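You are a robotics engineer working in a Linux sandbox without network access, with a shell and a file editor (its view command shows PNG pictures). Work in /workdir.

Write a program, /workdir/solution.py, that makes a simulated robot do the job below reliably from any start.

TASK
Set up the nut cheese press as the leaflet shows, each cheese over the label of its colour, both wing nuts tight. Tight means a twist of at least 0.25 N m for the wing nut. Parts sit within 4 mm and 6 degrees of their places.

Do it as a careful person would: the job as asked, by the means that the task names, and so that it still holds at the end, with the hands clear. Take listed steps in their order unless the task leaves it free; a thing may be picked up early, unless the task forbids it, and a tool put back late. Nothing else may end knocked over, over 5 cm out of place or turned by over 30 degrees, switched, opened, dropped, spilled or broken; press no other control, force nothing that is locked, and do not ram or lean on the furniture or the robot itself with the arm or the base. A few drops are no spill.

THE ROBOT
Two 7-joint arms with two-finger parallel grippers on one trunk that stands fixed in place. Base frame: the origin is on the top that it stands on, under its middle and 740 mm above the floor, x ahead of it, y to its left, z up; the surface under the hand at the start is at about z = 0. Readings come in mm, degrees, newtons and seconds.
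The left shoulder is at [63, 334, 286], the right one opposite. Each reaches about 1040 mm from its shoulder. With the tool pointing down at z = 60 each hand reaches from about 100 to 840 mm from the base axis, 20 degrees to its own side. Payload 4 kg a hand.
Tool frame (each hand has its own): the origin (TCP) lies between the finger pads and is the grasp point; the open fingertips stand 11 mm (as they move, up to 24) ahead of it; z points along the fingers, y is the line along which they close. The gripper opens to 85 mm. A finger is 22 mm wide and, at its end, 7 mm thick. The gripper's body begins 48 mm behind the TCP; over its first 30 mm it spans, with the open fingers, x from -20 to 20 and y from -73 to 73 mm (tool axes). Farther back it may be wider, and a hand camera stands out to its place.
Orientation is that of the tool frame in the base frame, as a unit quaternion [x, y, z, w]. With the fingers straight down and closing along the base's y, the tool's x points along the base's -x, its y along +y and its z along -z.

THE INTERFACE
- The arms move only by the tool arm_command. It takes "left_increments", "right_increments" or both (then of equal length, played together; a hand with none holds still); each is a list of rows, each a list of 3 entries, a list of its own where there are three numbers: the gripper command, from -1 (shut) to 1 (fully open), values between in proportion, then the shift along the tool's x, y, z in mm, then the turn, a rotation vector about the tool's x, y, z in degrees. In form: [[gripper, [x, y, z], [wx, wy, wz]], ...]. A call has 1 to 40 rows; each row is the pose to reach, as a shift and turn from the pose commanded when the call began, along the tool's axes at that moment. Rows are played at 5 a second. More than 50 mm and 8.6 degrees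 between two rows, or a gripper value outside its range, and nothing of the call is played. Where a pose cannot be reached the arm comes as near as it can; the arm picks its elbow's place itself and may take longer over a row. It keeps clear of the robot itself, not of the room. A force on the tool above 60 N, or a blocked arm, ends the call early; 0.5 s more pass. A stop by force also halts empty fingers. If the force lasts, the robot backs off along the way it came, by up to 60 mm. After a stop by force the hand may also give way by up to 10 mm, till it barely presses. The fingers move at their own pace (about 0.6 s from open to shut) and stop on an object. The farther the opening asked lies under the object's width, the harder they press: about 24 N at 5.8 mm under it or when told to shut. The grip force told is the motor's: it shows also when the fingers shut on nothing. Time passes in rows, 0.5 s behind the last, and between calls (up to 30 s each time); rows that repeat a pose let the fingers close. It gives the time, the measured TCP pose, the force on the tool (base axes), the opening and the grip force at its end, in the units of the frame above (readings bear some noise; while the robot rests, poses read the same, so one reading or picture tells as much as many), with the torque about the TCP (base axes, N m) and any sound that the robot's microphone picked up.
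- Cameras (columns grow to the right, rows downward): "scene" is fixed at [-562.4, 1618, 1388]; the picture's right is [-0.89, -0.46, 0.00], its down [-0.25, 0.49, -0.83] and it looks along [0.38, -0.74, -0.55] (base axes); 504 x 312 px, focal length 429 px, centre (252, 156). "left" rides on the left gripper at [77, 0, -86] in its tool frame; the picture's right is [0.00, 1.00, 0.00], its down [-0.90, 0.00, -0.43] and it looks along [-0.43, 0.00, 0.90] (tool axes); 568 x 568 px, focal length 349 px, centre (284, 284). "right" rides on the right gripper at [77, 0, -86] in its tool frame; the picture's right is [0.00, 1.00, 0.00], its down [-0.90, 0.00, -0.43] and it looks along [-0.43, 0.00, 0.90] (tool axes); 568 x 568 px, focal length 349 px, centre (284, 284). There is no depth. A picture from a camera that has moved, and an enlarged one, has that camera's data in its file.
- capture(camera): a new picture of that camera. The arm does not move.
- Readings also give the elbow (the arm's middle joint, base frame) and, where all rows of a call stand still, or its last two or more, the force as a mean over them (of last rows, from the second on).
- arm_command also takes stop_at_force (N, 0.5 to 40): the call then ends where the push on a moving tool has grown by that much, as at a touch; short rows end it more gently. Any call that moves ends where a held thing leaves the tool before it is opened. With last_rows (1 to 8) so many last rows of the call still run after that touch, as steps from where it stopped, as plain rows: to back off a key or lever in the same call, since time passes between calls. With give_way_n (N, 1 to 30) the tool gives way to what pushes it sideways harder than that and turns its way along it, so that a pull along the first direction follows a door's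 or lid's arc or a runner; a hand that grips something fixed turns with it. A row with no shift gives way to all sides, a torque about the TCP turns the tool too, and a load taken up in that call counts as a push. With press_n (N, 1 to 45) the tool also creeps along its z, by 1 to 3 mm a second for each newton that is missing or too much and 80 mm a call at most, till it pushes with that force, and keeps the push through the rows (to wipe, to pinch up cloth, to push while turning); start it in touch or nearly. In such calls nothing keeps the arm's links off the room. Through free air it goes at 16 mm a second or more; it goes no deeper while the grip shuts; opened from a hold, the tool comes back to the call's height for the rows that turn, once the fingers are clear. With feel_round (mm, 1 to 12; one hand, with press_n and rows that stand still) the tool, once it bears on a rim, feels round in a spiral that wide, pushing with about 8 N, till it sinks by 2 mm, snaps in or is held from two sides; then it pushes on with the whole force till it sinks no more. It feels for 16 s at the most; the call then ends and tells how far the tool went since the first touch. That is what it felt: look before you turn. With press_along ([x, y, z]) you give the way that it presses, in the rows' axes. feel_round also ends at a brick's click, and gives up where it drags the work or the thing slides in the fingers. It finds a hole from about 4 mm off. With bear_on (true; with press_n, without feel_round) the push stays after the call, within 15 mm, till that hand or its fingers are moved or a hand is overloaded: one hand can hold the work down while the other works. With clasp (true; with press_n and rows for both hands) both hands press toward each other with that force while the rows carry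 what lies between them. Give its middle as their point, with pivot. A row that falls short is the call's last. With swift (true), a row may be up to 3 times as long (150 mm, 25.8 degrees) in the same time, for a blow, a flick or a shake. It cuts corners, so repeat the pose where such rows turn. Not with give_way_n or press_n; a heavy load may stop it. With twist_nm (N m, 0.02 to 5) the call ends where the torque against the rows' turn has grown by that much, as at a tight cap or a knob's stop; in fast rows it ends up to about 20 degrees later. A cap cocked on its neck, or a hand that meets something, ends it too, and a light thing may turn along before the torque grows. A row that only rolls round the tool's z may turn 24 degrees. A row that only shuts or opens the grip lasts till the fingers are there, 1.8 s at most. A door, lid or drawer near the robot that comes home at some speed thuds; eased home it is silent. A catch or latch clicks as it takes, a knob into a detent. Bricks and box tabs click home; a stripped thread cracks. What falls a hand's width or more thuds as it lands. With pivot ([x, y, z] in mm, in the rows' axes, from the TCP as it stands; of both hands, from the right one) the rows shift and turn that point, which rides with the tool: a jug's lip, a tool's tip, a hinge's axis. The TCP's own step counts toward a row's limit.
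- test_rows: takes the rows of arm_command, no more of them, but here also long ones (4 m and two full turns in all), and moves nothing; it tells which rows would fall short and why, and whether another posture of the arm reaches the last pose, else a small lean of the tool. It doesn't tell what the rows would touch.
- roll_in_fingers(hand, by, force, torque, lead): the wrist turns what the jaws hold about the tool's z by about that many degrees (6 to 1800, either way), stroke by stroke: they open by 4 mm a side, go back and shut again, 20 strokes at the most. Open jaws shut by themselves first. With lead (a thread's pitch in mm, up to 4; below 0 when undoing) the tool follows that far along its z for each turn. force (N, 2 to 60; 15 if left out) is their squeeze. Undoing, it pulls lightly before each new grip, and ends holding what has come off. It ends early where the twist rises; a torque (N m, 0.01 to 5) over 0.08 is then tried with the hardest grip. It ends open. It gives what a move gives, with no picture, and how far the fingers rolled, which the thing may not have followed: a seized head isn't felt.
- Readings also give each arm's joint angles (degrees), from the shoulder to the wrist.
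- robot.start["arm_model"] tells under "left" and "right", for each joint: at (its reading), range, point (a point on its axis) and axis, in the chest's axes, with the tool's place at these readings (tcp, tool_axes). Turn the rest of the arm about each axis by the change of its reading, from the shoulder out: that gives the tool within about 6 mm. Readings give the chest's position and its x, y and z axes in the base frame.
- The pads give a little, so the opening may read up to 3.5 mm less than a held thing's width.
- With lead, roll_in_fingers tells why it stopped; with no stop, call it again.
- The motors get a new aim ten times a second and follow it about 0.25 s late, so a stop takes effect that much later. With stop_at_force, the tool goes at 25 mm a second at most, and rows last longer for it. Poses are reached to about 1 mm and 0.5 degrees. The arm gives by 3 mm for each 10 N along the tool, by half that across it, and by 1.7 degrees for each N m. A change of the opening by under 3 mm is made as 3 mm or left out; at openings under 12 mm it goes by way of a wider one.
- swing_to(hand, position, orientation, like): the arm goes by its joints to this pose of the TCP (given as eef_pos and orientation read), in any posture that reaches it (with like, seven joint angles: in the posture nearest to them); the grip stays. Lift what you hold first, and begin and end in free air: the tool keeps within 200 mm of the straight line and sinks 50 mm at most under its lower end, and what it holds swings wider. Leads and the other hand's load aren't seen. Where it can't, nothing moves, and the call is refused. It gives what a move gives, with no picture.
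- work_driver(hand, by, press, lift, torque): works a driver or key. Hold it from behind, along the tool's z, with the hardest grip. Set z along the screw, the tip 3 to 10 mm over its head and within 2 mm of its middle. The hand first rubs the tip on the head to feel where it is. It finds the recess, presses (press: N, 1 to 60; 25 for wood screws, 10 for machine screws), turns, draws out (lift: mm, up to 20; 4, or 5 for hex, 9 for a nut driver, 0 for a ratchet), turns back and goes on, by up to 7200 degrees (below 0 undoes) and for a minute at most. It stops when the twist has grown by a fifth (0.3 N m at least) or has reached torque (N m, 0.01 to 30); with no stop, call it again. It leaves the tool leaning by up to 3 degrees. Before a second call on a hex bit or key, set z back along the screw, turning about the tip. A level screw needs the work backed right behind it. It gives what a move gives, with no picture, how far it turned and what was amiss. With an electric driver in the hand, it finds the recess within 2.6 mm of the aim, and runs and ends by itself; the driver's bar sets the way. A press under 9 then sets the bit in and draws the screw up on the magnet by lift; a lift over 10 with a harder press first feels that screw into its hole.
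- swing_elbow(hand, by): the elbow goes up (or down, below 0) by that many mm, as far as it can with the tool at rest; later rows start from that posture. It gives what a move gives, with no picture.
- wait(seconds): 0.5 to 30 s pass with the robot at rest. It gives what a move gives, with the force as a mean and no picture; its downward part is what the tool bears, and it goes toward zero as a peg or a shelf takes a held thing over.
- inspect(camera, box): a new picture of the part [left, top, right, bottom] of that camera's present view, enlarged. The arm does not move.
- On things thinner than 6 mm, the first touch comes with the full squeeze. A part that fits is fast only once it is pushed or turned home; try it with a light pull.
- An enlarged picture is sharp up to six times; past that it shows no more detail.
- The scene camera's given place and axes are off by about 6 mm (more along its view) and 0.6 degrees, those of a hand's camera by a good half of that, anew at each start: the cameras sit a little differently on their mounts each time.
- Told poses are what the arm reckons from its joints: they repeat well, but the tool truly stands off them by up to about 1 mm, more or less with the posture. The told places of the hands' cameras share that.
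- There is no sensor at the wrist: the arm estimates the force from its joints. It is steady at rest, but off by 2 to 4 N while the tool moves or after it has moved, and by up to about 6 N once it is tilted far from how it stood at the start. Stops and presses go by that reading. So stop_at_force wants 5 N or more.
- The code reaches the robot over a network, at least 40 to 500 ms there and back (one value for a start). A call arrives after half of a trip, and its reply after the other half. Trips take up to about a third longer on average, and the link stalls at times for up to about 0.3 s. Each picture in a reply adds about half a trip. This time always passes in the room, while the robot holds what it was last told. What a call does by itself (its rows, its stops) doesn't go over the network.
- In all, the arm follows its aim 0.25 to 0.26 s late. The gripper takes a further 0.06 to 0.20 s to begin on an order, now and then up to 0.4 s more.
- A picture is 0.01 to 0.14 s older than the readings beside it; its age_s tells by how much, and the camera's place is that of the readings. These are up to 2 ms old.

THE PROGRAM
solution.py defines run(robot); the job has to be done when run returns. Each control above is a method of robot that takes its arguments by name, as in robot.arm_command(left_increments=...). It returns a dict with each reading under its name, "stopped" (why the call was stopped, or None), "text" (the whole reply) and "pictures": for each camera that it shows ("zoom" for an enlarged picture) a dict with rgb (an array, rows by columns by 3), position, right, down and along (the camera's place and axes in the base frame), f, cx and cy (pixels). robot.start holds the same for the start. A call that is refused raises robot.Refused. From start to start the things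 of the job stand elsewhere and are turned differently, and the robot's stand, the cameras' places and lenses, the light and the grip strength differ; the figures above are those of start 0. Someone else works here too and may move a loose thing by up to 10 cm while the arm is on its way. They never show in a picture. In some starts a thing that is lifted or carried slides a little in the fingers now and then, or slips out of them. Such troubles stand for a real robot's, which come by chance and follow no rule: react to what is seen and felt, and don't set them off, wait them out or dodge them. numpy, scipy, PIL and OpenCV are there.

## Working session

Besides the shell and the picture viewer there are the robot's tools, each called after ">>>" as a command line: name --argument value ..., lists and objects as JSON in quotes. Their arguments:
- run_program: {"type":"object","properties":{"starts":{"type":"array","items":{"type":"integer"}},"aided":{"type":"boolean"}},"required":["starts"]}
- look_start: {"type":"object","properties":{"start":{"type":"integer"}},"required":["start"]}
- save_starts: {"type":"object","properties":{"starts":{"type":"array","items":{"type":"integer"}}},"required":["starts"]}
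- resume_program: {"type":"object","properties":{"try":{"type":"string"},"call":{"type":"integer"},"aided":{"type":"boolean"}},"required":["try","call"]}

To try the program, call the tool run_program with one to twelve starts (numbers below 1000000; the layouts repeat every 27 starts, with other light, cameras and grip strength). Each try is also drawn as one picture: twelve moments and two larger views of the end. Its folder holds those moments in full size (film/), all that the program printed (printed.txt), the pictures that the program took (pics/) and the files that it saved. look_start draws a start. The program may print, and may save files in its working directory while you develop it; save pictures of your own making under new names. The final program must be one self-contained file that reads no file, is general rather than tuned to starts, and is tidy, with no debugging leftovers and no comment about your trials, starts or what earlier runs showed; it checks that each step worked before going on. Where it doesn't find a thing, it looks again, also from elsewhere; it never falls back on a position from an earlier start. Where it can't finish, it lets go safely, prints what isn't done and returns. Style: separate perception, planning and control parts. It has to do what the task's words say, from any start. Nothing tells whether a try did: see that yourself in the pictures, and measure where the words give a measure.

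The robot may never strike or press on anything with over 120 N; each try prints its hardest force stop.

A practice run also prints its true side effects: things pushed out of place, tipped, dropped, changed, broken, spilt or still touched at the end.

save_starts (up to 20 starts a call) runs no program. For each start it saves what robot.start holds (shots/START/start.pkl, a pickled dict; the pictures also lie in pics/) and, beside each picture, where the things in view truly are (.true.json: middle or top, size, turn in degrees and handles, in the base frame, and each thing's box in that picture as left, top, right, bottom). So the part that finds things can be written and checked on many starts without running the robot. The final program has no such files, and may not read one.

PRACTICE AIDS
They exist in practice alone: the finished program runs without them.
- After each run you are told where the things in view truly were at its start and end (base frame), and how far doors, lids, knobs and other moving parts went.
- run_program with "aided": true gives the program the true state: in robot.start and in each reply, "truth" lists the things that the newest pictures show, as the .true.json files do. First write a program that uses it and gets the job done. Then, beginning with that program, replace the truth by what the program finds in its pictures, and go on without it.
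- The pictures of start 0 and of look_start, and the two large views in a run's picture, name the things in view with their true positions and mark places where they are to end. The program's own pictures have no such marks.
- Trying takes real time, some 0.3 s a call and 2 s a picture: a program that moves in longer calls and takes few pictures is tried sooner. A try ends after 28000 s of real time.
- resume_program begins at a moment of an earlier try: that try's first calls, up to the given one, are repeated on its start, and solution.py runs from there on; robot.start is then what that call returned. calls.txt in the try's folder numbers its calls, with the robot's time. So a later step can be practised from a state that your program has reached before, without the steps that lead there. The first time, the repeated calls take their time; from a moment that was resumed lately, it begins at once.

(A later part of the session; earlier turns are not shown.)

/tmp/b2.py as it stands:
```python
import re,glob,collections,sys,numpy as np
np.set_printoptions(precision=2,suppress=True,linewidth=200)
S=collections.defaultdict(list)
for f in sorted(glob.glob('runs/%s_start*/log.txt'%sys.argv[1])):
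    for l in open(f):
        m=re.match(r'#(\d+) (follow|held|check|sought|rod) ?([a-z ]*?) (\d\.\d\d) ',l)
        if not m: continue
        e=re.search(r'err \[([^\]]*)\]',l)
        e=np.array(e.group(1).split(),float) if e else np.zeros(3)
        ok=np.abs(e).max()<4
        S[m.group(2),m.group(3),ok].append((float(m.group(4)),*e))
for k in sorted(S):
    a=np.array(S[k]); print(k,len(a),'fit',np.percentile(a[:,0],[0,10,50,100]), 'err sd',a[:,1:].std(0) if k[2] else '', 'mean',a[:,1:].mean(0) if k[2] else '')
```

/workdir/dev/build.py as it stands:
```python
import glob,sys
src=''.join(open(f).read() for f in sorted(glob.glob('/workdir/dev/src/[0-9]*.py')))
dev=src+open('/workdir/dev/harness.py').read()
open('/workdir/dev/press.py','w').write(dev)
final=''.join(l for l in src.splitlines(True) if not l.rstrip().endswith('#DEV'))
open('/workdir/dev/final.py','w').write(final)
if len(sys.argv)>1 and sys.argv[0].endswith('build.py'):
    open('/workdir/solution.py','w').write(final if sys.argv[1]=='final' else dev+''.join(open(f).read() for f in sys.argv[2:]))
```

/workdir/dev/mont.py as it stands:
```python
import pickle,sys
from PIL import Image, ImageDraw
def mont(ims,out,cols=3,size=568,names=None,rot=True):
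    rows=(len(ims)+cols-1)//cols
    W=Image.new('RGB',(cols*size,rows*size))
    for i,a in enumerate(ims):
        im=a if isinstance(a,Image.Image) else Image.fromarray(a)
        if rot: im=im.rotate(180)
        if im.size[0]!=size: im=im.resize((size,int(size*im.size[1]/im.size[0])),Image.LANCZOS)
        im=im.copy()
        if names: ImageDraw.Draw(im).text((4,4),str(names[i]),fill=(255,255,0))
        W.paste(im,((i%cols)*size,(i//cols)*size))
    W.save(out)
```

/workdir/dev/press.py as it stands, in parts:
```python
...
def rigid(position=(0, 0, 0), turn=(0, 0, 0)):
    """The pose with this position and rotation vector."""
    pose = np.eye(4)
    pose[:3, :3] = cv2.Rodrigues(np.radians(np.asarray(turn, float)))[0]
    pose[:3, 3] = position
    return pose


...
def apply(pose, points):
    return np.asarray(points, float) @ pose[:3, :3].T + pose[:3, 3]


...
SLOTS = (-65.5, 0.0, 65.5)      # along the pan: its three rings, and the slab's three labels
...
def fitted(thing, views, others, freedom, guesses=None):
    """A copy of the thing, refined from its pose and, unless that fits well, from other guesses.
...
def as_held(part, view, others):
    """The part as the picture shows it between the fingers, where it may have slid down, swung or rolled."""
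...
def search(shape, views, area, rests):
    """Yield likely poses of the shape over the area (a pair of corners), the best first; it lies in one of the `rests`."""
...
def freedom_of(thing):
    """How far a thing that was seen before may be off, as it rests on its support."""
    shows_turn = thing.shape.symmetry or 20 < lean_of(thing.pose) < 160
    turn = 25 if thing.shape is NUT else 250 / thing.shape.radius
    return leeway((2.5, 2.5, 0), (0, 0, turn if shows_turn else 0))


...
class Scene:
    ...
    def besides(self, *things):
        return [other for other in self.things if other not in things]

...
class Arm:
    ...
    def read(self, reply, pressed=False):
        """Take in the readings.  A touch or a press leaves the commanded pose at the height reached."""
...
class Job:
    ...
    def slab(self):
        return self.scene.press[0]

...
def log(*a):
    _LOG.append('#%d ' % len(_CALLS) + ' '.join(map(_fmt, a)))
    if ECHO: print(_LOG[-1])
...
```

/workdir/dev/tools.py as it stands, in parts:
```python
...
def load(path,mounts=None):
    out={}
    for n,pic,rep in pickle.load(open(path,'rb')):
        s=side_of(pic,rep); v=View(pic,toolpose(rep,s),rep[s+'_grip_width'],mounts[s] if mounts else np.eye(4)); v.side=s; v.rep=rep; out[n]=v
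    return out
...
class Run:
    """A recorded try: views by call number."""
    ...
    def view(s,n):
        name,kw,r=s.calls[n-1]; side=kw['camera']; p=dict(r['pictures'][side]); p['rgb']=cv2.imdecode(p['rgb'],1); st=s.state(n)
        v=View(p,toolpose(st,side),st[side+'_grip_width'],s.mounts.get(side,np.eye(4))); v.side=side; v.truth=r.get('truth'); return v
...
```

```bash
cd /workdir; cat > dev/ev2.py <<'EOF'
import sys,glob,pickle,re,numpy as np
np.set_printoptions(precision=2,suppress=True,linewidth=250)
import collections
first=collections.defaultdict(list); end=collections.defaultdict(list); rel=collections.defaultdict(list)
for d in sorted(sum([glob.glob('/workdir/runs/%s*'%a) for a in sys.argv[1:]],[])):
    st,calls=pickle.load(open(d+'/calls.pkl','rb')); log=open(d+'/log.txt').read().split('\n')
    checks={int(l.split()[0][1:]) for l in log if ' check ' in l}
    F={};E={}
    for n,c in enumerate(calls):
        if c[0]!='capture' or not c[2].get('truth'): continue
        T=c[2]['truth']; s=[t for t in T if t['name']=='press slab']
        if not s: continue
        s=s[0]; a=np.radians(s['yaw']); u=np.array([np.cos(a),np.sin(a)]); v=np.array([-u[1],u[0]])
        for t in T:
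            q=np.array(t['centre'][:2])-s['centre'][:2]; x,y=q@u,q@v
            kind=[k for k in ('pan','plate','mould','nut cheese','plunger') if k in t['name']]
            if not kind or abs(y)>8 or abs(x)>80: continue
            kind=kind[0]
            if abs(t['centre'][2]-{'pan':28,'plate':30,'mould':55,'nut cheese':49,'plunger':81}[kind])>1.5: continue
            slots=[0] if kind=='pan' else [-65.5,0,65.5]
            k=int(np.argmin([abs(x-z) for z in slots])); off=q-slots[k]*u
            if kind=='pan': k=1
            F.setdefault((kind,k),off); E[kind,k]=off
    for key in F: first[key].append(F[key]); end[key].append(E[key])
    for (kind,k) in F:
        par={'mould':'plate','nut cheese':'mould','plunger':'mould'}.get(kind)
        if par and (par,k) in F: rel[kind,k].append(F[kind,k]-F[par,k])
for kind in ('pan','plate','mould','nut cheese','plunger'):
    for k in range(3):
        key=(kind,k)
        if key in first: print(kind,k,len(first[key]),'first',np.mean(first[key],0),np.std(first[key],0),'end',np.mean(end[key],0),np.std(end[key],0),'max %.1f'%np.linalg.norm(end[key],axis=1).max(),*(('rel',np.mean(rel[key],0),np.abs(rel[key]).max(0)) if key in rel else ()))
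EOF
python dev/ev2.py 012 013; python /tmp/b2.py 013 | head -40
```

```text
pan 1 20 first [ 0.15 -0.65] [0.48 0.57] end [ 0.3 -0.7] [0.56 0.46] max 1.4
plate 0 20 first [ 0.7  -0.39] [0.72 0.56] end [ 0.72 -0.33] [0.67 0.59] max 2.1
plate 1 20 first [ 0.7 -0.6] [0.46 0.49] end [ 0.9  -0.35] [0.62 0.57] max 2.2
plate 2 20 first [ 0.7  -1.01] [0.89 0.55] end [ 0.98 -0.82] [1.02 0.68] max 2.5
mould 0 20 first [ 1.2  -0.94] [0.85 0.74] end [ 1.12 -0.23] [0.7  0.92] max 2.5 rel [ 0.5  -0.55] [1. 2.]
mould 1 20 first [ 1.1 -0.6] [0.7  1.07] end [ 1.4  -0.15] [0.8  0.91] max 3.0 rel [0.4 0. ] [1. 1.]
mould 2 20 first [ 1.05 -0.81] [0.97 0.7 ] end [ 1.58 -0.32] [1.08 0.75] max 3.4 rel [0.35 0.2 ] [1. 2.]
nut cheese 0 19 first [ 1.04 -0.18] [0.79 1.29] end [ 1.06 -0.06] [0.95 1.41] max 3.9 rel [-0.11  0.79] [2. 4.]
nut cheese 1 19 first [ 1.68 -0.42] [0.8  1.27] end [ 1.89 -0.21] [1.07 1.32] max 4.2 rel [0.63 0.16] [2. 1.]
nut cheese 2 19 first [ 1.48 -0.4 ] [1.37 1.26] end [ 1.99 -0.21] [1.57 1.5 ] max 5.3 rel [0.47 0.42] [2. 3.]
plunger 0 19 first [ 1.36 -0.02] [1.14 1.11] end [1.27 0.26] [1.01 1.04] max 3.4 rel [0.21 0.95] [2. 3.]
plunger 1 19 first [1.42 0.05] [0.99 1.15] end [1.47 0.26] [1.14 1.07] max 3.2 rel [0.37 0.63] [2. 2.]
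plunger 2 19 first [ 1.22 -0.35] [1.23 0.84] end [ 1.94 -0.1 ] [1.33 1.07] max 4.4 rel [0.21 0.47] [2. 3.]
('check', 'bar', np.False_) 3 fit [0.12 0.14 0.22 0.24] err sd  mean 
('check', 'bar', np.True_) 12 fit [0.85 0.85 0.88 0.9 ] err sd [0.68 1.04 0.31] mean [-0.12  0.37 -0.99]
('check', 'cheese', np.False_) 14 fit [0.   0.05 0.24 0.4 ] err sd  mean 
('check', 'cheese', np.True_) 36 fit [0.66 0.68 0.71 0.82] err sd [0.66 0.66 0.41] mean [-0.2   0.28 -0.65]
('check', 'drain plate', np.False_) 4 fit [0.   0.04 0.12 0.14] err sd  mean 
('check', 'drain plate', np.True_) 36 fit [0.61 0.65 0.7  0.78] err sd [0.48 0.48 0.59] mean [0.15 0.45 0.64]
('check', 'drip pan', np.True_) 12 fit [0.72 0.74 0.76 0.79] err sd [0.58 0.38 0.42] mean [ 0.28  0.63 -0.95]
('check', 'mould', np.True_) 36 fit [0.7  0.74 0.79 0.85] err sd [0.56 0.5  0.33] mean [ 0.06  0.28 -0.41]
('check', 'plunger', np.False_) 2 fit [0.12 0.12 0.15 0.17] err sd  mean 
('check', 'plunger', np.True_) 38 fit [0.51 0.61 0.7  0.8 ] err sd [0.71 0.79 1.  ] mean [-0.08  0.4   0.11]
('check', 'spring', np.False_) 8 fit [0.   0.4  0.66 0.72] err sd  mean 
('check', 'spring', np.True_) 17 fit [0.62 0.63 0.68 0.75] err sd [0.79 0.87 0.81] mean [-0.08  0.09 -1.54]
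('follow', 'bar', np.True_) 14 fit [0.78 0.89 0.95 0.97] err sd [0.74 0.66 0.88] mean [-0.02  0.41 -0.64]
('follow', 'cheese', np.False_) 1 fit [0.41 0.41 0.41 0.41] err sd  mean 
('follow', 'cheese', np.True_) 37 fit [0.5  0.75 0.84 0.9 ] err sd [0.81 0.56 0.18] mean [0.11 0.27 0.03]
('follow', 'drain plate', np.True_) 77 fit [0.47 0.57 0.7  0.82] err sd [0.51 0.67 0.24] mean [0.15 0.18 0.11]
('follow', 'drip pan', np.True_) 49 fit [0.59 0.64 0.68 0.82] err sd [0.63 0.55 0.28] mean [ 0.16  0.37 -0.51]
('follow', 'mould', np.True_) 113 fit [0.41 0.7  0.76 0.93] err sd [0.68 0.76 0.29] mean [ 0.11  0.42 -0.09]
('follow', 'plunger', np.False_) 2 fit [0.02 0.06 0.24 0.45] err sd  mean 
('follow', 'plunger', np.True_) 39 fit [0.68 0.7  0.77 0.83] err sd [0.71 0.64 0.1 ] mean [ 0.1   0.17 -0.22]
('follow', 'slab', np.True_) 36 fit [0.65 0.74 0.78 0.94] err sd [0.54 1.1  0.05] mean [-0.1   0.42 -0.26]
('follow', 'spring', np.False_) 8 fit [0.69 0.71 0.74 0.79] err sd  mean 
('follow', 'spring', np.True_) 17 fit [0.71 0.73 0.77 0.85] err sd [0.66 0.76 0.  ] mean [-0.22  0.16 -0.8 ]
('follow', 'wing nut', np.True_) 74 fit [0.24 0.58 0.65 0.73] err sd [0.22 0.15 0.1 ] mean [-0.01  0.03 -0.01]
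('held', 'bar', np.True_) 50 fit [0.47 0.55 0.72 0.9 ] err sd [0.7  0.89 0.97] mean [-0.16 -0.1  -1.18]
('held', 'cheese', np.True_) 39 fit [0.45 0.51 0.57 0.72] err sd [0.72 0.84 0.75] mean [-0.27 -0.31 -1.03]
('held', 'drain plate', np.True_) 38 fit [0.43 0.49 0.6  0.74] err sd [0.53 0.48 0.49] mean [-0.14  0.12 -0.42]
('held', 'drip pan', np.True_) 15 fit [0.51 0.62 0.67 0.7 ] err sd [0.39 0.36 0.58] mean [-0.09  0.53 -0.75]
('held', 'mould', np.True_) 38 fit [0.55 0.66 0.72 0.78] err sd [0.54 0.41 0.37] mean [-0.02  0.1  -0.7 ]
('held', 'plunger', np.False_) 2 fit [0.24 0.26 0.32 0.4 ] err sd  mean 
('held', 'plunger', np.True_) 42 fit [0.33 0.57 0.63 0.74] err sd [0.71 0.75 0.7 ] mean [ 0.03 -0.2  -0.89]
('held', 'spring', np.False_) 15 fit [0.42 0.5  0.61 0.69] err sd  mean 
('held', 'spring', np.True_) 19 fit [0.52 0.54 0.59 0.68] err sd [1.07 0.79 1.09] mean [-0.38  0.21 -1.4 ]
('held', 'wing nut', np.True_) 25 fit [0.42 0.43 0.5  0.63] err sd [0. 0. 0.] mean [0. 0. 0.]
('rod', '', np.True_) 79 fit [0.44 0.52 0.63 0.75] err sd [0. 0. 0.] mean [0. 0. 0.]
('sought', 'bar', np.True_) 2 fit [0.65 0.67 0.76 0.87] err sd [0.85 0.6  1.65] mean [-0.35  0.6  -1.85]
('sought', 'cheese', np.False_) 4 fit [0.46 0.5  0.6  0.62] err sd  mean 
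('sought', 'cheese', np.True_) 1 fit [0.54 0.54 0.54 0.54] err sd [0. 0. 0.] mean [-0.2 -0.6  1.1]
('sought', 'drain plate', np.True_) 4 fit [0.69 0.7  0.72 0.76] err sd [0.57 0.54 0.42] mean [-0.25  0.28 -0.6 ]
('sought', 'plunger', np.True_) 3 fit [0.68 0.68 0.7  0.75] err sd [0.31 0.31 0.19] mean [ 0.13 -0.03 -0.33]
```

View /workdir/runs/013_start37/film.png

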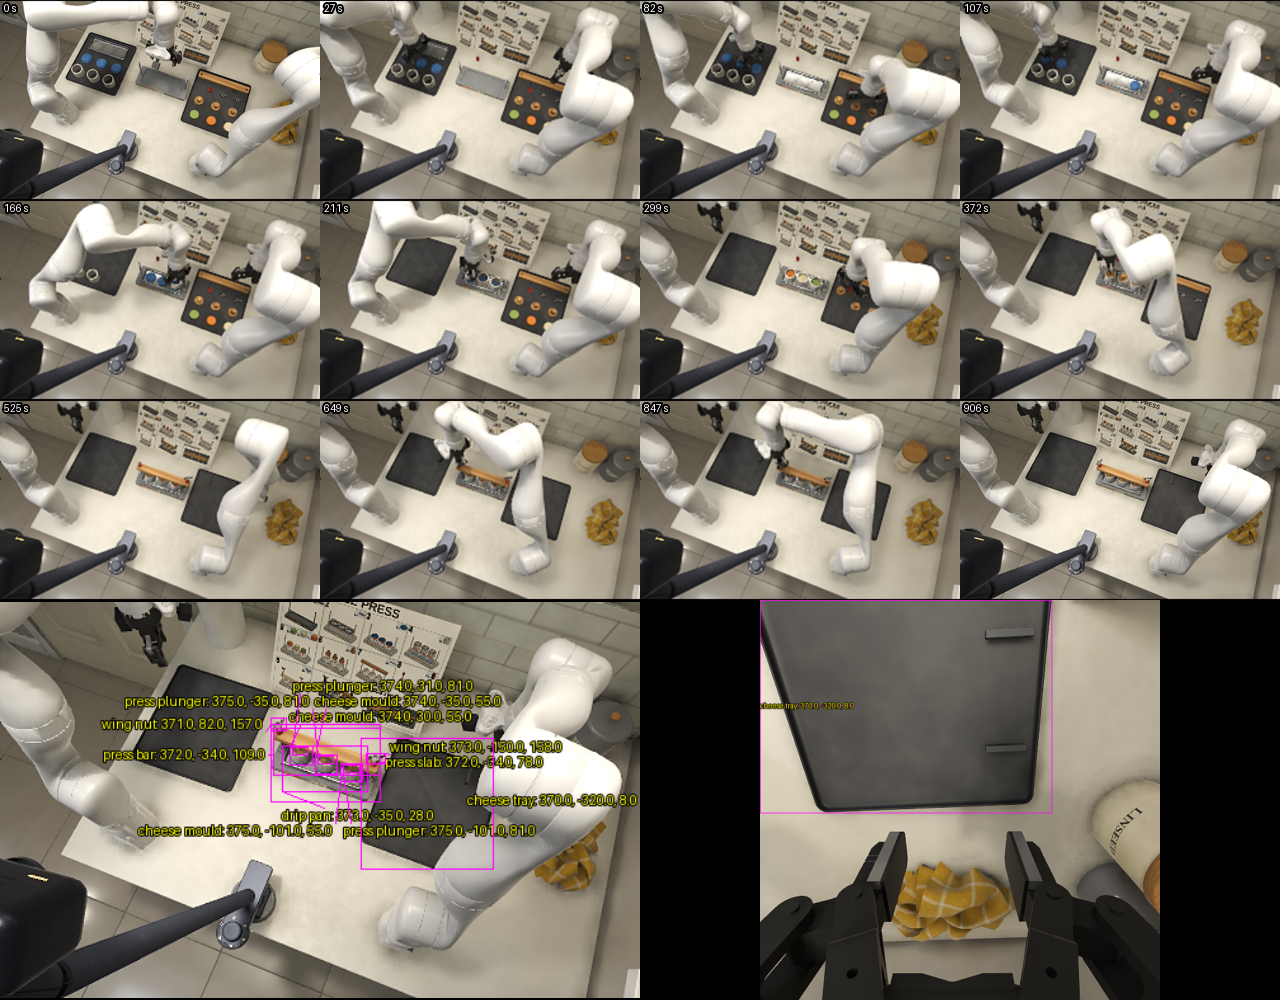

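```bash
cd /workdir; ls start0 start0/pics shots/3 shots/3/pics; cat shots/3/pics/*scene.true.json | head -c 2500; tail -5 runs/013_start37/calls.txt
```

```text
shots/3:
pics
start.pkl

shots/3/pics:
000_left.json
000_left.png
000_left.true.json
000_right.json
000_right.png
000_right.true.json
000_scene.json
000_scene.png
000_scene.true.json

start0:
pics

start0/pics:
000_left.json
000_left.png
000_right.json
000_right.png
000_scene.json
000_scene.png
{"time_s": 0.0, "things": [{"name": "press slab", "centre": [345.0, -20.0, 78.0], "size": [260.0, 104.0, 156.0], "yaw": -90.0, "tilt": 0, "foot_top_z": [0.0, 156.0], "box": [202, 119, 261, 207]}, {"name": "drip pan", "centre": [455.0, 280.0, 13.0], "size": [206.0, 76.0, 18.0], "yaw": -90.0, "tilt": 0, "foot_top_z": [4.0, 22.0], "box": [89, 185, 162, 246]}, {"name": "drain plate", "centre": [365.0, 365.0, 11.0], "size": [54.0, 54.0, 14.0], "yaw": -90.0, "tilt": 0, "foot_top_z": [4.0, 18.0], "box": [112, 244, 133, 263]}, {"name": "cheese mould", "centre": [278.0, 365.0, 28.0], "size": [54.0, 51.0, 48.0], "yaw": -90.0, "tilt": 0, "foot_top_z": [4.0, 52.0], "box": [128, 256, 154, 284]}, {"name": "paprika nut cheese", "centre": [267.0, -332.0, 16.0], "size": [44.0, 44.0, 24.0], "yaw": -92.0, "tilt": 0, "foot_top_z": [4.0, 28.0], "box": [292, 124, 305, 136]}, {"name": "press plunger", "centre": [347.0, -249.0, 24.0], "size": [45.0, 45.0, 40.0], "yaw": -92.0, "tilt": 0, "foot_top_z": [4.0, 44.0], "box": [261, 125, 273, 139]}, {"name": "drain plate", "centre": [365.0, 280.0, 11.0], "size": [54.0, 54.0, 14.0], "yaw": -90.0, "tilt": 0, "foot_top_z": [4.0, 18.0], "box": [138, 223, 158, 241]}, {"name": "cheese mould", "centre": [278.0, 280.0, 28.0], "size": [54.0, 51.0, 48.0], "yaw": -90.0, "tilt": 0, "foot_top_z": [4.0, 52.0], "box":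 [155, 233, 167, 260]}, {"name": "plain nut cheese", "centre": [264.0, -417.0, 16.0], "size": [44.0, 44.0, 24.0], "yaw": -92.0, "tilt": 0, "foot_top_z": [4.0, 28.0], "box": [306, 113, 318, 124]}, {"name": "press plunger", "centre": [344.0, -334.0, 24.0], "size": [45.0, 45.0, 40.0], "yaw": -92.0, "tilt": 0, "foot_top_z": [4.0, 44.0], "box": [275, 113, 288, 127]}, {"name": "drain plate", "centre": [365.0, 195.0, 11.0], "size": [54.0, 54.0, 14.0], "yaw": -90.0, "tilt": 0, "foot_top_z": [4.0, 18.0], "box": [161, 204, 168, 220]}, {"name": "cheese mould", "centre": [278.0, 195.0, 28.0], "size": [54.0, 51.0, 48.0], "yaw": -90.0, "tilt": 0, "foot_top_z": [4.0, 52.0], "box": [187, 214, 201, 238]}, {"name": "herb nut cheese", "centre": [269.0, -247.0, 16.0], "size": [44.0, 44.0, 24.0], "yaw": -92.0, "tilt": 0, "foot_top_z": [4.0, 28.0], "box": [278, 137, 291, 149]}, {"name": "press plunger", "centre": [342.0, -419.0, 24.0], "size": [45.0, 45.0, 40.0], "yaw": -92.0, "tilt": 0, "foot_top_z": [4.0, 44.0], "box": [289, 102, 301, 115]}, {"name": "press bar", "centre": [483.0, -410.0, 24.0], "size": [258.0, 32.0, 16.0], "yaw": 101.0, "tilt": 2, "foot_top370 897.6 s arm_command
371 899.3 s arm_command
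372 901.4 s arm_command
373 903.3 s arm_command
374 905.8 s arm_command
```

```bash
cd /workdir; cat > /tmp/b6.py <<'EOF'
import sys,glob,re,numpy as np,collections
np.set_printoptions(precision=2,suppress=True,linewidth=250)
D=collections.defaultdict(list)
def vec(s): return np.array(s.split(),float)
for d in sorted(sum([glob.glob('/workdir/runs/%s*'%a) for a in sys.argv[1:]],[])):
    log=open(d+'/log.txt').read().split('\n'); held=fol=None; yaw=None
    for l in log:
        m=re.match(r'#\d+    [lr] t=\S+ n=\d+ \[([^\]]*)\]',l)
        if m: yaw=vec(m.group(1))[3]
        e=re.search(r'err \[([^\]]*)\]',l)
        if ' held ' in l and e: held=vec(e.group(1)); hy=yaw
        if ' follow ' in l and e: fol=vec(e.group(1))
        if ' entry ' in l: ent=vec(re.search(r'\[([^\]]*)\]',l).group(1))
        m=re.match(r'#\d+ seat ([a-z ]+) \[([^\]]*)\]',l)
        if m and held is not None and fol is not None and np.abs(held).max()<5 and np.abs(fol).max()<5:
            r=(fol-held)[:2]; a=np.radians(hy); u=np.array([np.cos(a),np.sin(a)])
            D[m.group(1)].append([*r, r@u, r@[-u[1],u[0]], *-ent[:2], *-vec(m.group(2))[:2],hy])
for k,v in D.items():
    v=np.array(v); print(k,len(v),'percep xy',v[:,:2].mean(0),v[:,:2].std(0),'tool',v[:,2:4].mean(0),'entry',v[:,4:6].mean(0),v[:,4:6].std(0),'servo',v[:,6:8].mean(0),v[:,6:8].std(0),'yaw',np.percentile(v[:,8],[10,50,90]))
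EOF
python /tmp/b6.py 012 013
```

```text
drip pan 24 percep xy [-0.1 -0.7] [0.53 0.82] tool [ 0.7 -0.1] entry [-0.13  0.4 ] [0.48 0.41] servo [ 0.22 -0.2 ] [0.38 0.39] yaw [266.59 270.25 276.15]
drain plate 61 percep xy [0.3  0.32] [0.59 0.74] tool [-0.49 -0.18] entry [0.09 0.17] [0.44 0.49] servo [ 0.06 -0.27] [0.29 0.43] yaw [135.1 209.9 225.5]
mould 61 percep xy [ 0.26 -0.02] [0.48 0.95] tool [-0.61 -0.16] entry [-0.05  0.02] [0.45 0.48] servo [ 0.16 -0.16] [0.37 0.45] yaw [108.3 221.1 239.7]
cheese 58 percep xy [0.45 0.76] [0.62 0.64] tool [-0.91 -0.09] entry [-0.11 -0.08] [0.46 0.48] servo [ 0.03 -0.04] [0.4 0.4] yaw [208.65 225.   270.33]
plunger 58 percep xy [0.1  0.56] [0.56 0.63] tool [-0.72 -0.07] entry [-0.13 -0.07] [0.54 0.53] servo [0.04 0.18] [0.46 0.45] yaw [123.34 240.05 294.61]
bar 64 percep xy [-0.04  0.63] [0.45 0.82] tool [-0.65  0.02] entry [ 0.02 -0.16] [0.45 0.48] servo [0.08 0.04] [0.35 0.49] yaw [ 96.23 269.7  273.2 ]
spring 28 percep xy [ 0.24 -0.08] [0.88 0.59] tool [-0.45  0.1 ] entry [-0.22 -0.17] [0.38 0.46] servo [0.08 0.35] [0.5 0.4] yaw [110.59 195.15 345.29]
wing nut 24 percep xy [ 0.15 -0.22] [0.77 0.59] tool [-0.45  0.  ] entry [-0.25  0.01] [0.45 0.4 ] servo [ 0.   -0.16] [0.5 0.4] yaw [116.8  194.05 345.5 ]
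```

```bash
cd /workdir; cat > /tmp/b7.py <<'EOF'
import sys,glob,re,numpy as np,collections
np.set_printoptions(precision=2,suppress=True,linewidth=250)
D=collections.defaultdict(list); per=collections.defaultdict(list)
def vec(s): return np.array(s.split(),float)
for d in sorted(sum([glob.glob('/workdir/runs/%s*'%a) for a in sys.argv[1:]],[])):
    log=open(d+'/log.txt').read().split('\n')
    for l in log:
        m=re.match(r'#\d+    ([lr]) t=\S+ n=\d+ \[([^\]]*)\]',l)
        if m: side=m.group(1); st=vec(m.group(2))
        e=re.search(r'err \[([^\]]*)\]',l); k=re.match(r'#\d+ (held|follow|check) ([a-z ]+) \d',l)
        if e and k and np.abs(vec(e.group(1))).max()<4:
            r=vec(e.group(1)); a=np.radians(st[3]); u=np.array([np.cos(a),np.sin(a)])
            where='press' if abs(st[1]+20)<150 else 'tray'
            D[k.group(1),where,k.group(2),side].append([r[:2]@u,r[:2]@[-u[1],u[0]],r[2]])
            if k.group(1)=='follow' and where=='press': per[d[-11:],side].append(r[:2]@u)
    ms=[l for l in log if ' mount ' in l]
    print(d[-11:],[' '.join(re.findall(r'\[[^\]]*\]',l)[:2]) for l in ms],'%.2f %.2f'%(np.mean(per[d[-11:],'l']),np.mean(per[d[-11:],'r'])))
for k,v in sorted(D.items()):
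    v=np.array(v)
    if len(v)>8: print(k,len(v),v.mean(0),v.std(0))
EOF
python /tmp/b7.py 012 013
```

```text
012_start13 ['[-0.7  -0.95 -6.96] [-0.07  0.12 -0.05]', '[ 1.55 -0.45 -1.78] [-0.22  0.11 -0.72]'] -0.55 0.07
012_start19 ['[-0.06  1.82 -4.81] [ 0.03  0.17 -0.01]', '[-0.29 -1.15 -4.3 ] [ 0.14  0.04 -0.01]'] -0.40 0.20
012_start20 ['[ 1.25 -0.02  0.83] [-0.11 -0.14 -0.43]', '[0.93 1.93 1.12] [-0.05  0.02  0.18]'] -0.89 nan
012_start21 ['[-5.18  3.62 -8.55] [0.42 0.22 0.12]', '[-3.56 -0.91  2.74] [ 0.28 -0.05 -0.29]'] -0.74 0.30
012_start22 ['[ 0.15  0.32 -4.14] [-0.08  0.09  0.17]', '[ 4.97  2.06 -7.88] [-0.29 -0.34  0.94]'] -0.22 -0.06
012_start23 ['[ 0.29 -0.61  4.7 ] [0.24 0.16 0.06]', '[-1.23 -0.37 -0.43] [-0.1  -0.31 -0.11]'] 0.52 -0.11
012_start25 ['[ 1.41 -0.54 -0.6 ] [-0.2  -0.21 -0.1 ]', '[1.39 1.64 2.68] [-0.38  0.34 -0.43]'] -0.44 0.29
012_start26 ['[-2.05 -0.63 -7.45] [0.11 0.24 0.31]', '[1.61 0.67 2.01] [-0.14 -0.1  -0.06]'] -0.85 -0.45
013_start27 ['[-0.99 -1.28  2.4 ] [ 0.04  0.02 -0.16]', '[-0.06 -0.76 -7.98] [-0.04 -0.14 -0.31]'] -0.10 0.31
013_start28 ['[-1.65 -4.39 -1.95] [ 0.17 -0.31  0.1 ]', '[-1.64  1.24 -1.56] [-0.05  0.4  -0.45]'] -0.84 0.83
013_start29 ['[-2.69  1.09 -1.42] [-0.36 -0.14 -0.01]', '[-0.06 -0.13 -9.41] [-0.02 -0.32 -0.4 ]'] 0.03 -1.05
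013_start30 ['[-4.17  2.   -1.43] [-0.1   0.45  0.08]', '[-2.65  1.64  1.27] [-0.01  0.27 -0.2 ]'] -0.40 -0.71
013_start31 ['[-3.87  0.91 -0.36] [ 0.26 -0.14 -0.1 ]', '[ 1.12 -2.24  6.8 ] [-0.06 -0.53  0.48]'] -0.24 -1.96
013_start32 ['[0.93 1.97 2.73] [-0.31  0.15 -0.23]', '[-1.94  2.75  2.74] [ 0.4  -0.09 -0.06]'] -0.43 -0.49
013_start33 ['[1.24 0.71 1.43] [-0.05 -0.33 -0.41]', '[2.41 0.11 2.95] [-0.14  0.04 -0.16]'] -0.97 -0.97
013_start34 ['[ 1.68  0.17 -6.49] [ 0.   -0.09 -0.05]', '[-1.44 -0.96 -1.04] [ 0.15 -0.18 -0.1 ]'] -0.43 0.50
013_start35 ['[-0.33  1.   -2.43] [ 0.17  0.3  -0.57]', '[-2.86  2.06  4.42] [ 0.19  0.29 -0.23]'] -0.20 -0.98
013_start36 ['[ 3.79 -1.38  0.07] [ 0.21 -0.01 -0.3 ]', '[ 1.46  0.72 -4.29] [-0.16 -0.25  0.11]'] -0.06 -0.49
013_start37 ['[-1.8   0.83  4.63] [0.21 0.2  0.43]', '[ 1.14 -0.59 -0.98] [-0.05  0.26 -0.06]'] -0.32 -0.12
013_start38 ['[-1.67 -0.3   2.37] [-0.14  0.28 -0.19]', '[2.02 0.42 3.2 ] [ 0.38  0.27 -0.03]'] -0.61 -0.23
('check', 'press', 'bar', 'r') 19 [-0.22 -0.15 -1.04] [0.97 0.67 0.37]
('check', 'press', 'cheese', 'r') 57 [ 0.05 -0.13 -0.65] [0.63 0.66 0.41]
('check', 'press', 'drain plate', 'l') 60 [-0.45 -0.35  0.63] [0.53 0.47 0.54]
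('check', 'press', 'drip pan', 'l') 20 [-0.59  0.25 -0.95] [0.43 0.61 0.53]
('check', 'press', 'mould', 'l') 60 [-0.23 -0.12 -0.35] [0.6  0.51 0.35]
('check', 'press', 'plunger', 'r') 59 [ 0.07 -0.24 -0.07] [0.83 0.63 0.91]
('check', 'press', 'spring', 'r') 25 [ 0.24  0.32 -1.58] [0.9  0.56 0.76]
('follow', 'press', 'drain plate', 'l') 62 [-0.6  -0.24  0.29] [0.81 0.52 0.11]
('follow', 'press', 'drip pan', 'l') 61 [-0.46 -0.21 -0.57] [0.57 0.62 0.42]
('follow', 'press', 'mould', 'r') 119 [-0.28 -0.14 -0.03] [0.79 0.71 0.27]
('follow', 'press', 'slab', 'l') 24 [ 0.25 -0.06 -0.25] [0.77 0.5  0.05]
('follow', 'press', 'slab', 'r') 33 [-0.62 -0.14 -0.26] [0.93 0.53 0.05]
('follow', 'press', 'spring', 'r') 16 [-0.24  0.34 -0.8 ] [0.7  0.71 0.  ]
('follow', 'tray', 'bar', 'r') 23 [-0.05  0.02 -0.42] [0.61 0.63 0.34]
('follow', 'tray', 'cheese', 'r') 60 [-0.1  -0.12  0.  ] [0.78 0.62 0.  ]
('follow', 'tray', 'drain plate', 'l') 65 [-0.19 -0.24 -0.03] [0.59 0.45 0.19]
('follow', 'tray', 'drip pan', 'l') 20 [-0.22 -0.19 -0.45] [0.44 0.59 0.05]
('follow', 'tray', 'mould', 'l') 60 [-0.14 -0.23 -0.2 ] [0.64 0.49 0.  ]
('follow', 'tray', 'plunger', 'r') 64 [ 0.14 -0.22 -0.21] [0.72 0.59 0.16]
('follow', 'tray', 'spring', 'r') 10 [ 0.37 -0.03 -0.8 ] [0.68 0.5  0.  ]
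('held', 'press', 'bar', 'r') 75 [ 0.24 -0.19 -0.99] [0.89 0.64 0.91]
('held', 'press', 'cheese', 'r') 60 [ 0.57 -0.03 -1.01] [0.85 0.53 0.71]
('held', 'press', 'drain plate', 'l') 62 [ 0.04 -0.04 -0.27] [0.62 0.47 0.51]
('held', 'press', 'drip pan', 'l') 32 [-0.45  0.05 -0.66] [0.41 0.48 0.65]
('held', 'press', 'mould', 'l') 62 [ 0.   -0.08 -0.61] [0.48 0.51 0.39]
('held', 'press', 'plunger', 'r') 61 [ 0.48 -0.08 -0.99] [0.84 0.41 0.67]
('held', 'press', 'spring', 'r') 27 [ 0.42  0.13 -1.44] [1.15 0.48 0.98]
numpy/_core/fromnumeric.py:3860: RuntimeWarning: Mean of empty slice.
  return _methods._mean(a, axis=axis, dtype=dtype,
numpy/_core/_methods.py:144: RuntimeWarning: invalid value encountered in scalar divide
  ret = ret.dtype.type(ret / rcount)
```

```bash
cd /workdir; cat > /tmp/b8.py <<'EOF'
import sys,glob,re,numpy as np,collections
np.set_printoptions(precision=2,suppress=True,linewidth=250)
D=collections.defaultdict(list); Z=collections.defaultdict(list)
def vec(s): return np.array(s.split(),float)
for d in sorted(sum([glob.glob('/workdir/runs/%s*'%a) for a in sys.argv[1:]],[])):
    log=open(d+'/log.txt').read().split('\n'); first=False
    for i,l in enumerate(log):
        m=re.match(r'#\d+    ([lr]) t=\S+ n=\d+ \[([^\]]*)\]',l)
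        if m: st=vec(m.group(2))
        if ' grasp ' in l: first=True
        k=re.match(r'#\d+ held ([a-z ]+) \S+ \[([^\]]*)\]',l); e=re.search(r'err \[([^\]]*)\]',l)
        if k and first:
            first=False; Z[k.group(1)].append(vec(k.group(2))[2])
            f=re.search(r'follow.*err \[([^\]]*)\]',log[i+1])
            if e and f:
                a=np.radians(st[3]); u=np.array([np.cos(a),np.sin(a)]); dz=vec(k.group(2))[2]
                r=(vec(f.group(1))-vec(e.group(1)))[:2]@u
                if abs(r)<4: D[k.group(1)].append([r,r+0.72*dz*(abs(dz)<2),vec(e.group(1))[2],vec(e.group(1))[2]+dz*(abs(dz)<2)])
for k,v in D.items():
    v=np.array(v); print(k,len(v),v.mean(0),v.std(0))
for k,v in Z.items(): print(k,np.sort(v).round(1))
EOF
python /tmp/b8.py 012 013
```

```text
drip pan 20 [ 0.62  0.75 -0.65 -0.48] [0.88 0.93 0.55 0.47]
drain plate 60 [-0.48 -0.38 -0.26 -0.12] [0.59 0.55 0.52 0.38]
mould 59 [-0.55 -0.45 -0.61 -0.47] [0.56 0.62 0.39 0.54]
cheese 58 [-0.9  -0.28 -0.98 -0.11] [0.65 0.65 0.67 0.67]
plunger 58 [-0.7  -0.2  -1.23 -0.53] [0.5  0.57 1.37 1.43]
bar 22 [-0.34  0.02 -0.97 -0.47] [0.74 0.81 0.67 0.67]
drip pan [-1.1 -0.4 -0.3 -0.3 -0.  -0.  -0.   0.   0.   0.4  0.4  0.4  0.4  0.4  0.5  0.7  0.7  0.8  1.   5.3]
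drain plate [-0.8 -0.7 -0.6 -0.5 -0.4 -0.4 -0.4 -0.3 -0.3 -0.3 -0.3 -0.3 -0.3 -0.2 -0.2 -0.2 -0.2 -0.1 -0.1 -0.1 -0.1 -0.  -0.  -0.   0.1  0.1  0.1  0.1  0.1  0.1  0.2  0.2  0.2  0.2  0.2  0.2  0.3  0.3  0.3  0.3  0.4  0.4  0.4  0.4  0.4  0.4  0.5  0.5  0.5
  0.5  0.6  0.6  0.6  0.7  0.8  0.8  0.8  0.9  1.   1. ]
mould [-1.1 -0.9 -0.8 -0.7 -0.5 -0.4 -0.4 -0.2 -0.2 -0.2 -0.2 -0.1 -0.1 -0.1 -0.  -0.  -0.  -0.  -0.  -0.  -0.  -0.   0.   0.   0.   0.   0.   0.1  0.1  0.1  0.1  0.2  0.2  0.2  0.3  0.3  0.3  0.3  0.3  0.3  0.4  0.4  0.5  0.5  0.5  0.5  0.6  0.6  0.6
  0.6  0.6  0.6  0.7  0.7  0.7  0.8  0.8  0.9  0.9  3.5]
cheese [-0.3 -0.2 -0.   0.1  0.1  0.2  0.2  0.3  0.3  0.3  0.4  0.4  0.4  0.5  0.5  0.5  0.5  0.6  0.6  0.6  0.6  0.7  0.7  0.8  0.8  0.8  0.9  0.9  0.9  0.9  1.   1.   1.1  1.1  1.1  1.1  1.2  1.2  1.2  1.3  1.3  1.3  1.3  1.4  1.5  1.5  1.5  1.6  1.6
  1.7  1.7  1.7  1.8  1.8  1.8  1.9  2.2  2.2  2.7]
plunger [-0.3 -0.1 -0.1 -0.1 -0.   0.   0.   0.1  0.1  0.2  0.2  0.2  0.3  0.3  0.3  0.3  0.4  0.4  0.4  0.4  0.4  0.5  0.5  0.5  0.5  0.5  0.5  0.6  0.6  0.6  0.6  0.7  0.7  0.7  0.7  0.8  0.8  0.8  0.8  0.8  0.8  0.9  0.9  0.9  1.   1.   1.   1.1  1.1
  1.1  1.1  1.2  1.2  1.3  1.4  1.4  1.4  1.5  1.7  1.7  1.7  1.7  1.8  4.3  4.3  7.4 17.8]
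bar [-2.4 -0.5  0.   0.   0.   0.2  0.4  0.4  0.4  0.5  0.5  0.6  0.6  0.6  0.7  0.7  0.8  0.9  0.9  1.1  1.2  1.5  3.2]
spring [-1.  -1.  -0.9 -0.8 -0.7 -0.3 -0.3 -0.2 -0.2  0.1  0.2  0.2  0.3  0.5  0.5  0.5  0.6  0.6  0.6  0.7  0.8  0.8  0.9  0.9  1.   1.1  1.3  1.3  1.4  1.4  1.6  1.6  1.7  2.   2.1  2.5  2.8  2.8]
wing nut [-1.4 -1.2 -1.1 -0.9 -0.8 -0.8 -0.8 -0.7 -0.6 -0.6 -0.6 -0.6 -0.4 -0.4 -0.4 -0.3 -0.3 -0.2 -0.2 -0.1 -0.1 -0.1  0.1  0.1  0.2  0.3  0.5  0.5  0.6  0.7  0.7  0.8  0.8  0.8  0.9  2.1  2.4  2.5]
```

```bash
cd /workdir; cat > /tmp/b9.py <<'EOF'
import sys,time; sys.path.insert(0,'/workdir/dev')
from tools import *
import collections
D=collections.defaultdict(list)
for d in sorted(glob.glob('runs/013_*'))[:int(sys.argv[1])]:
    R=Run(d[5:])
    for i,l in enumerate(R.log):
        k=re.match(r'#(\d+) held (drain plate|mould|cheese|plunger) ',l)
        if not k or 'follow' not in R.log[i+1]: continue
        n=int(k.group(1)); sc=R.scene(n); v=R.view(n); slab=sc.press[0]
        sc.load.pose=as_held(sc.load,v,sc.besides(sc.load)).pose
        ts=[t for t in v.truth if t['name']=='press slab']
        if not ts: continue
        ts=ts[0]; t0=time.time()
        seen=fitted(slab,[v],sc.besides(slab),freedom_of(slab)); dt=time.time()-t0
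        x=min(SLOTS,key=lambda x:np.linalg.norm((apply(slab.pose,(x,0,0))-sc.load.middle)[:2]))
        tp=rigid((*ts['centre'][:2],0),(0,0,ts['yaw']+180))
        e=(apply(seen.pose,(x,0,0))-apply(tp,(x,0,0)))[:2]
        he=(sc.load.middle-min(v.truth,key=lambda t:np.linalg.norm(t['centre']-sc.load.middle))['centre'])[:2]
        fe=np.array(re.search(r'err \[([^\]]*)\]',R.log[i+1]).group(1).split(),float)[:2]
        D[k.group(2)].append([seen.fit,dt,*e,*(e-he),*(e-fe)])
for k,v in D.items():
    v=np.array(v); print(k,len(v),'fit',np.percentile(v[:,0],[0,10,50]),'dt %.1f'%v[:,1].mean(),'err',v[:,2:4].mean(0),v[:,2:4].std(0),'-held',v[:,4:6].mean(0),v[:,4:6].std(0),'-base',v[:,6:].mean(0),v[:,6:].std(0))
EOF
timeout 570 python /tmp/b9.py 12
```

```text
drain plate 37 fit [0.69 0.72 0.78] dt 0.1 err [-0.06  0.21] [0.41 0.42] -held [0.07 0.13] [0.44 0.42] -base [-0.3  -0.21] [0.57 0.65]
mould 37 fit [0.68 0.68 0.77] dt 0.2 err [-0.    0.23] [0.43 0.38] -held [-0.02  0.14] [0.37 0.42] -base [-0.26  0.11] [0.39 0.98]
cheese 39 fit [0.56 0.69 0.76] dt 0.2 err [-0.19  0.19] [0.75 0.82] -held [0.09 0.49] [0.51 0.58] -base [-0.41 -0.33] [0.49 0.42]
plunger 38 fit [0.69 0.72 0.8 ] dt 0.2 err [-0.06  0.11] [0.68 0.8 ] -held [-0.04  0.34] [0.64 0.69] -base [-0.12 -0.25] [0.54 0.63]
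```

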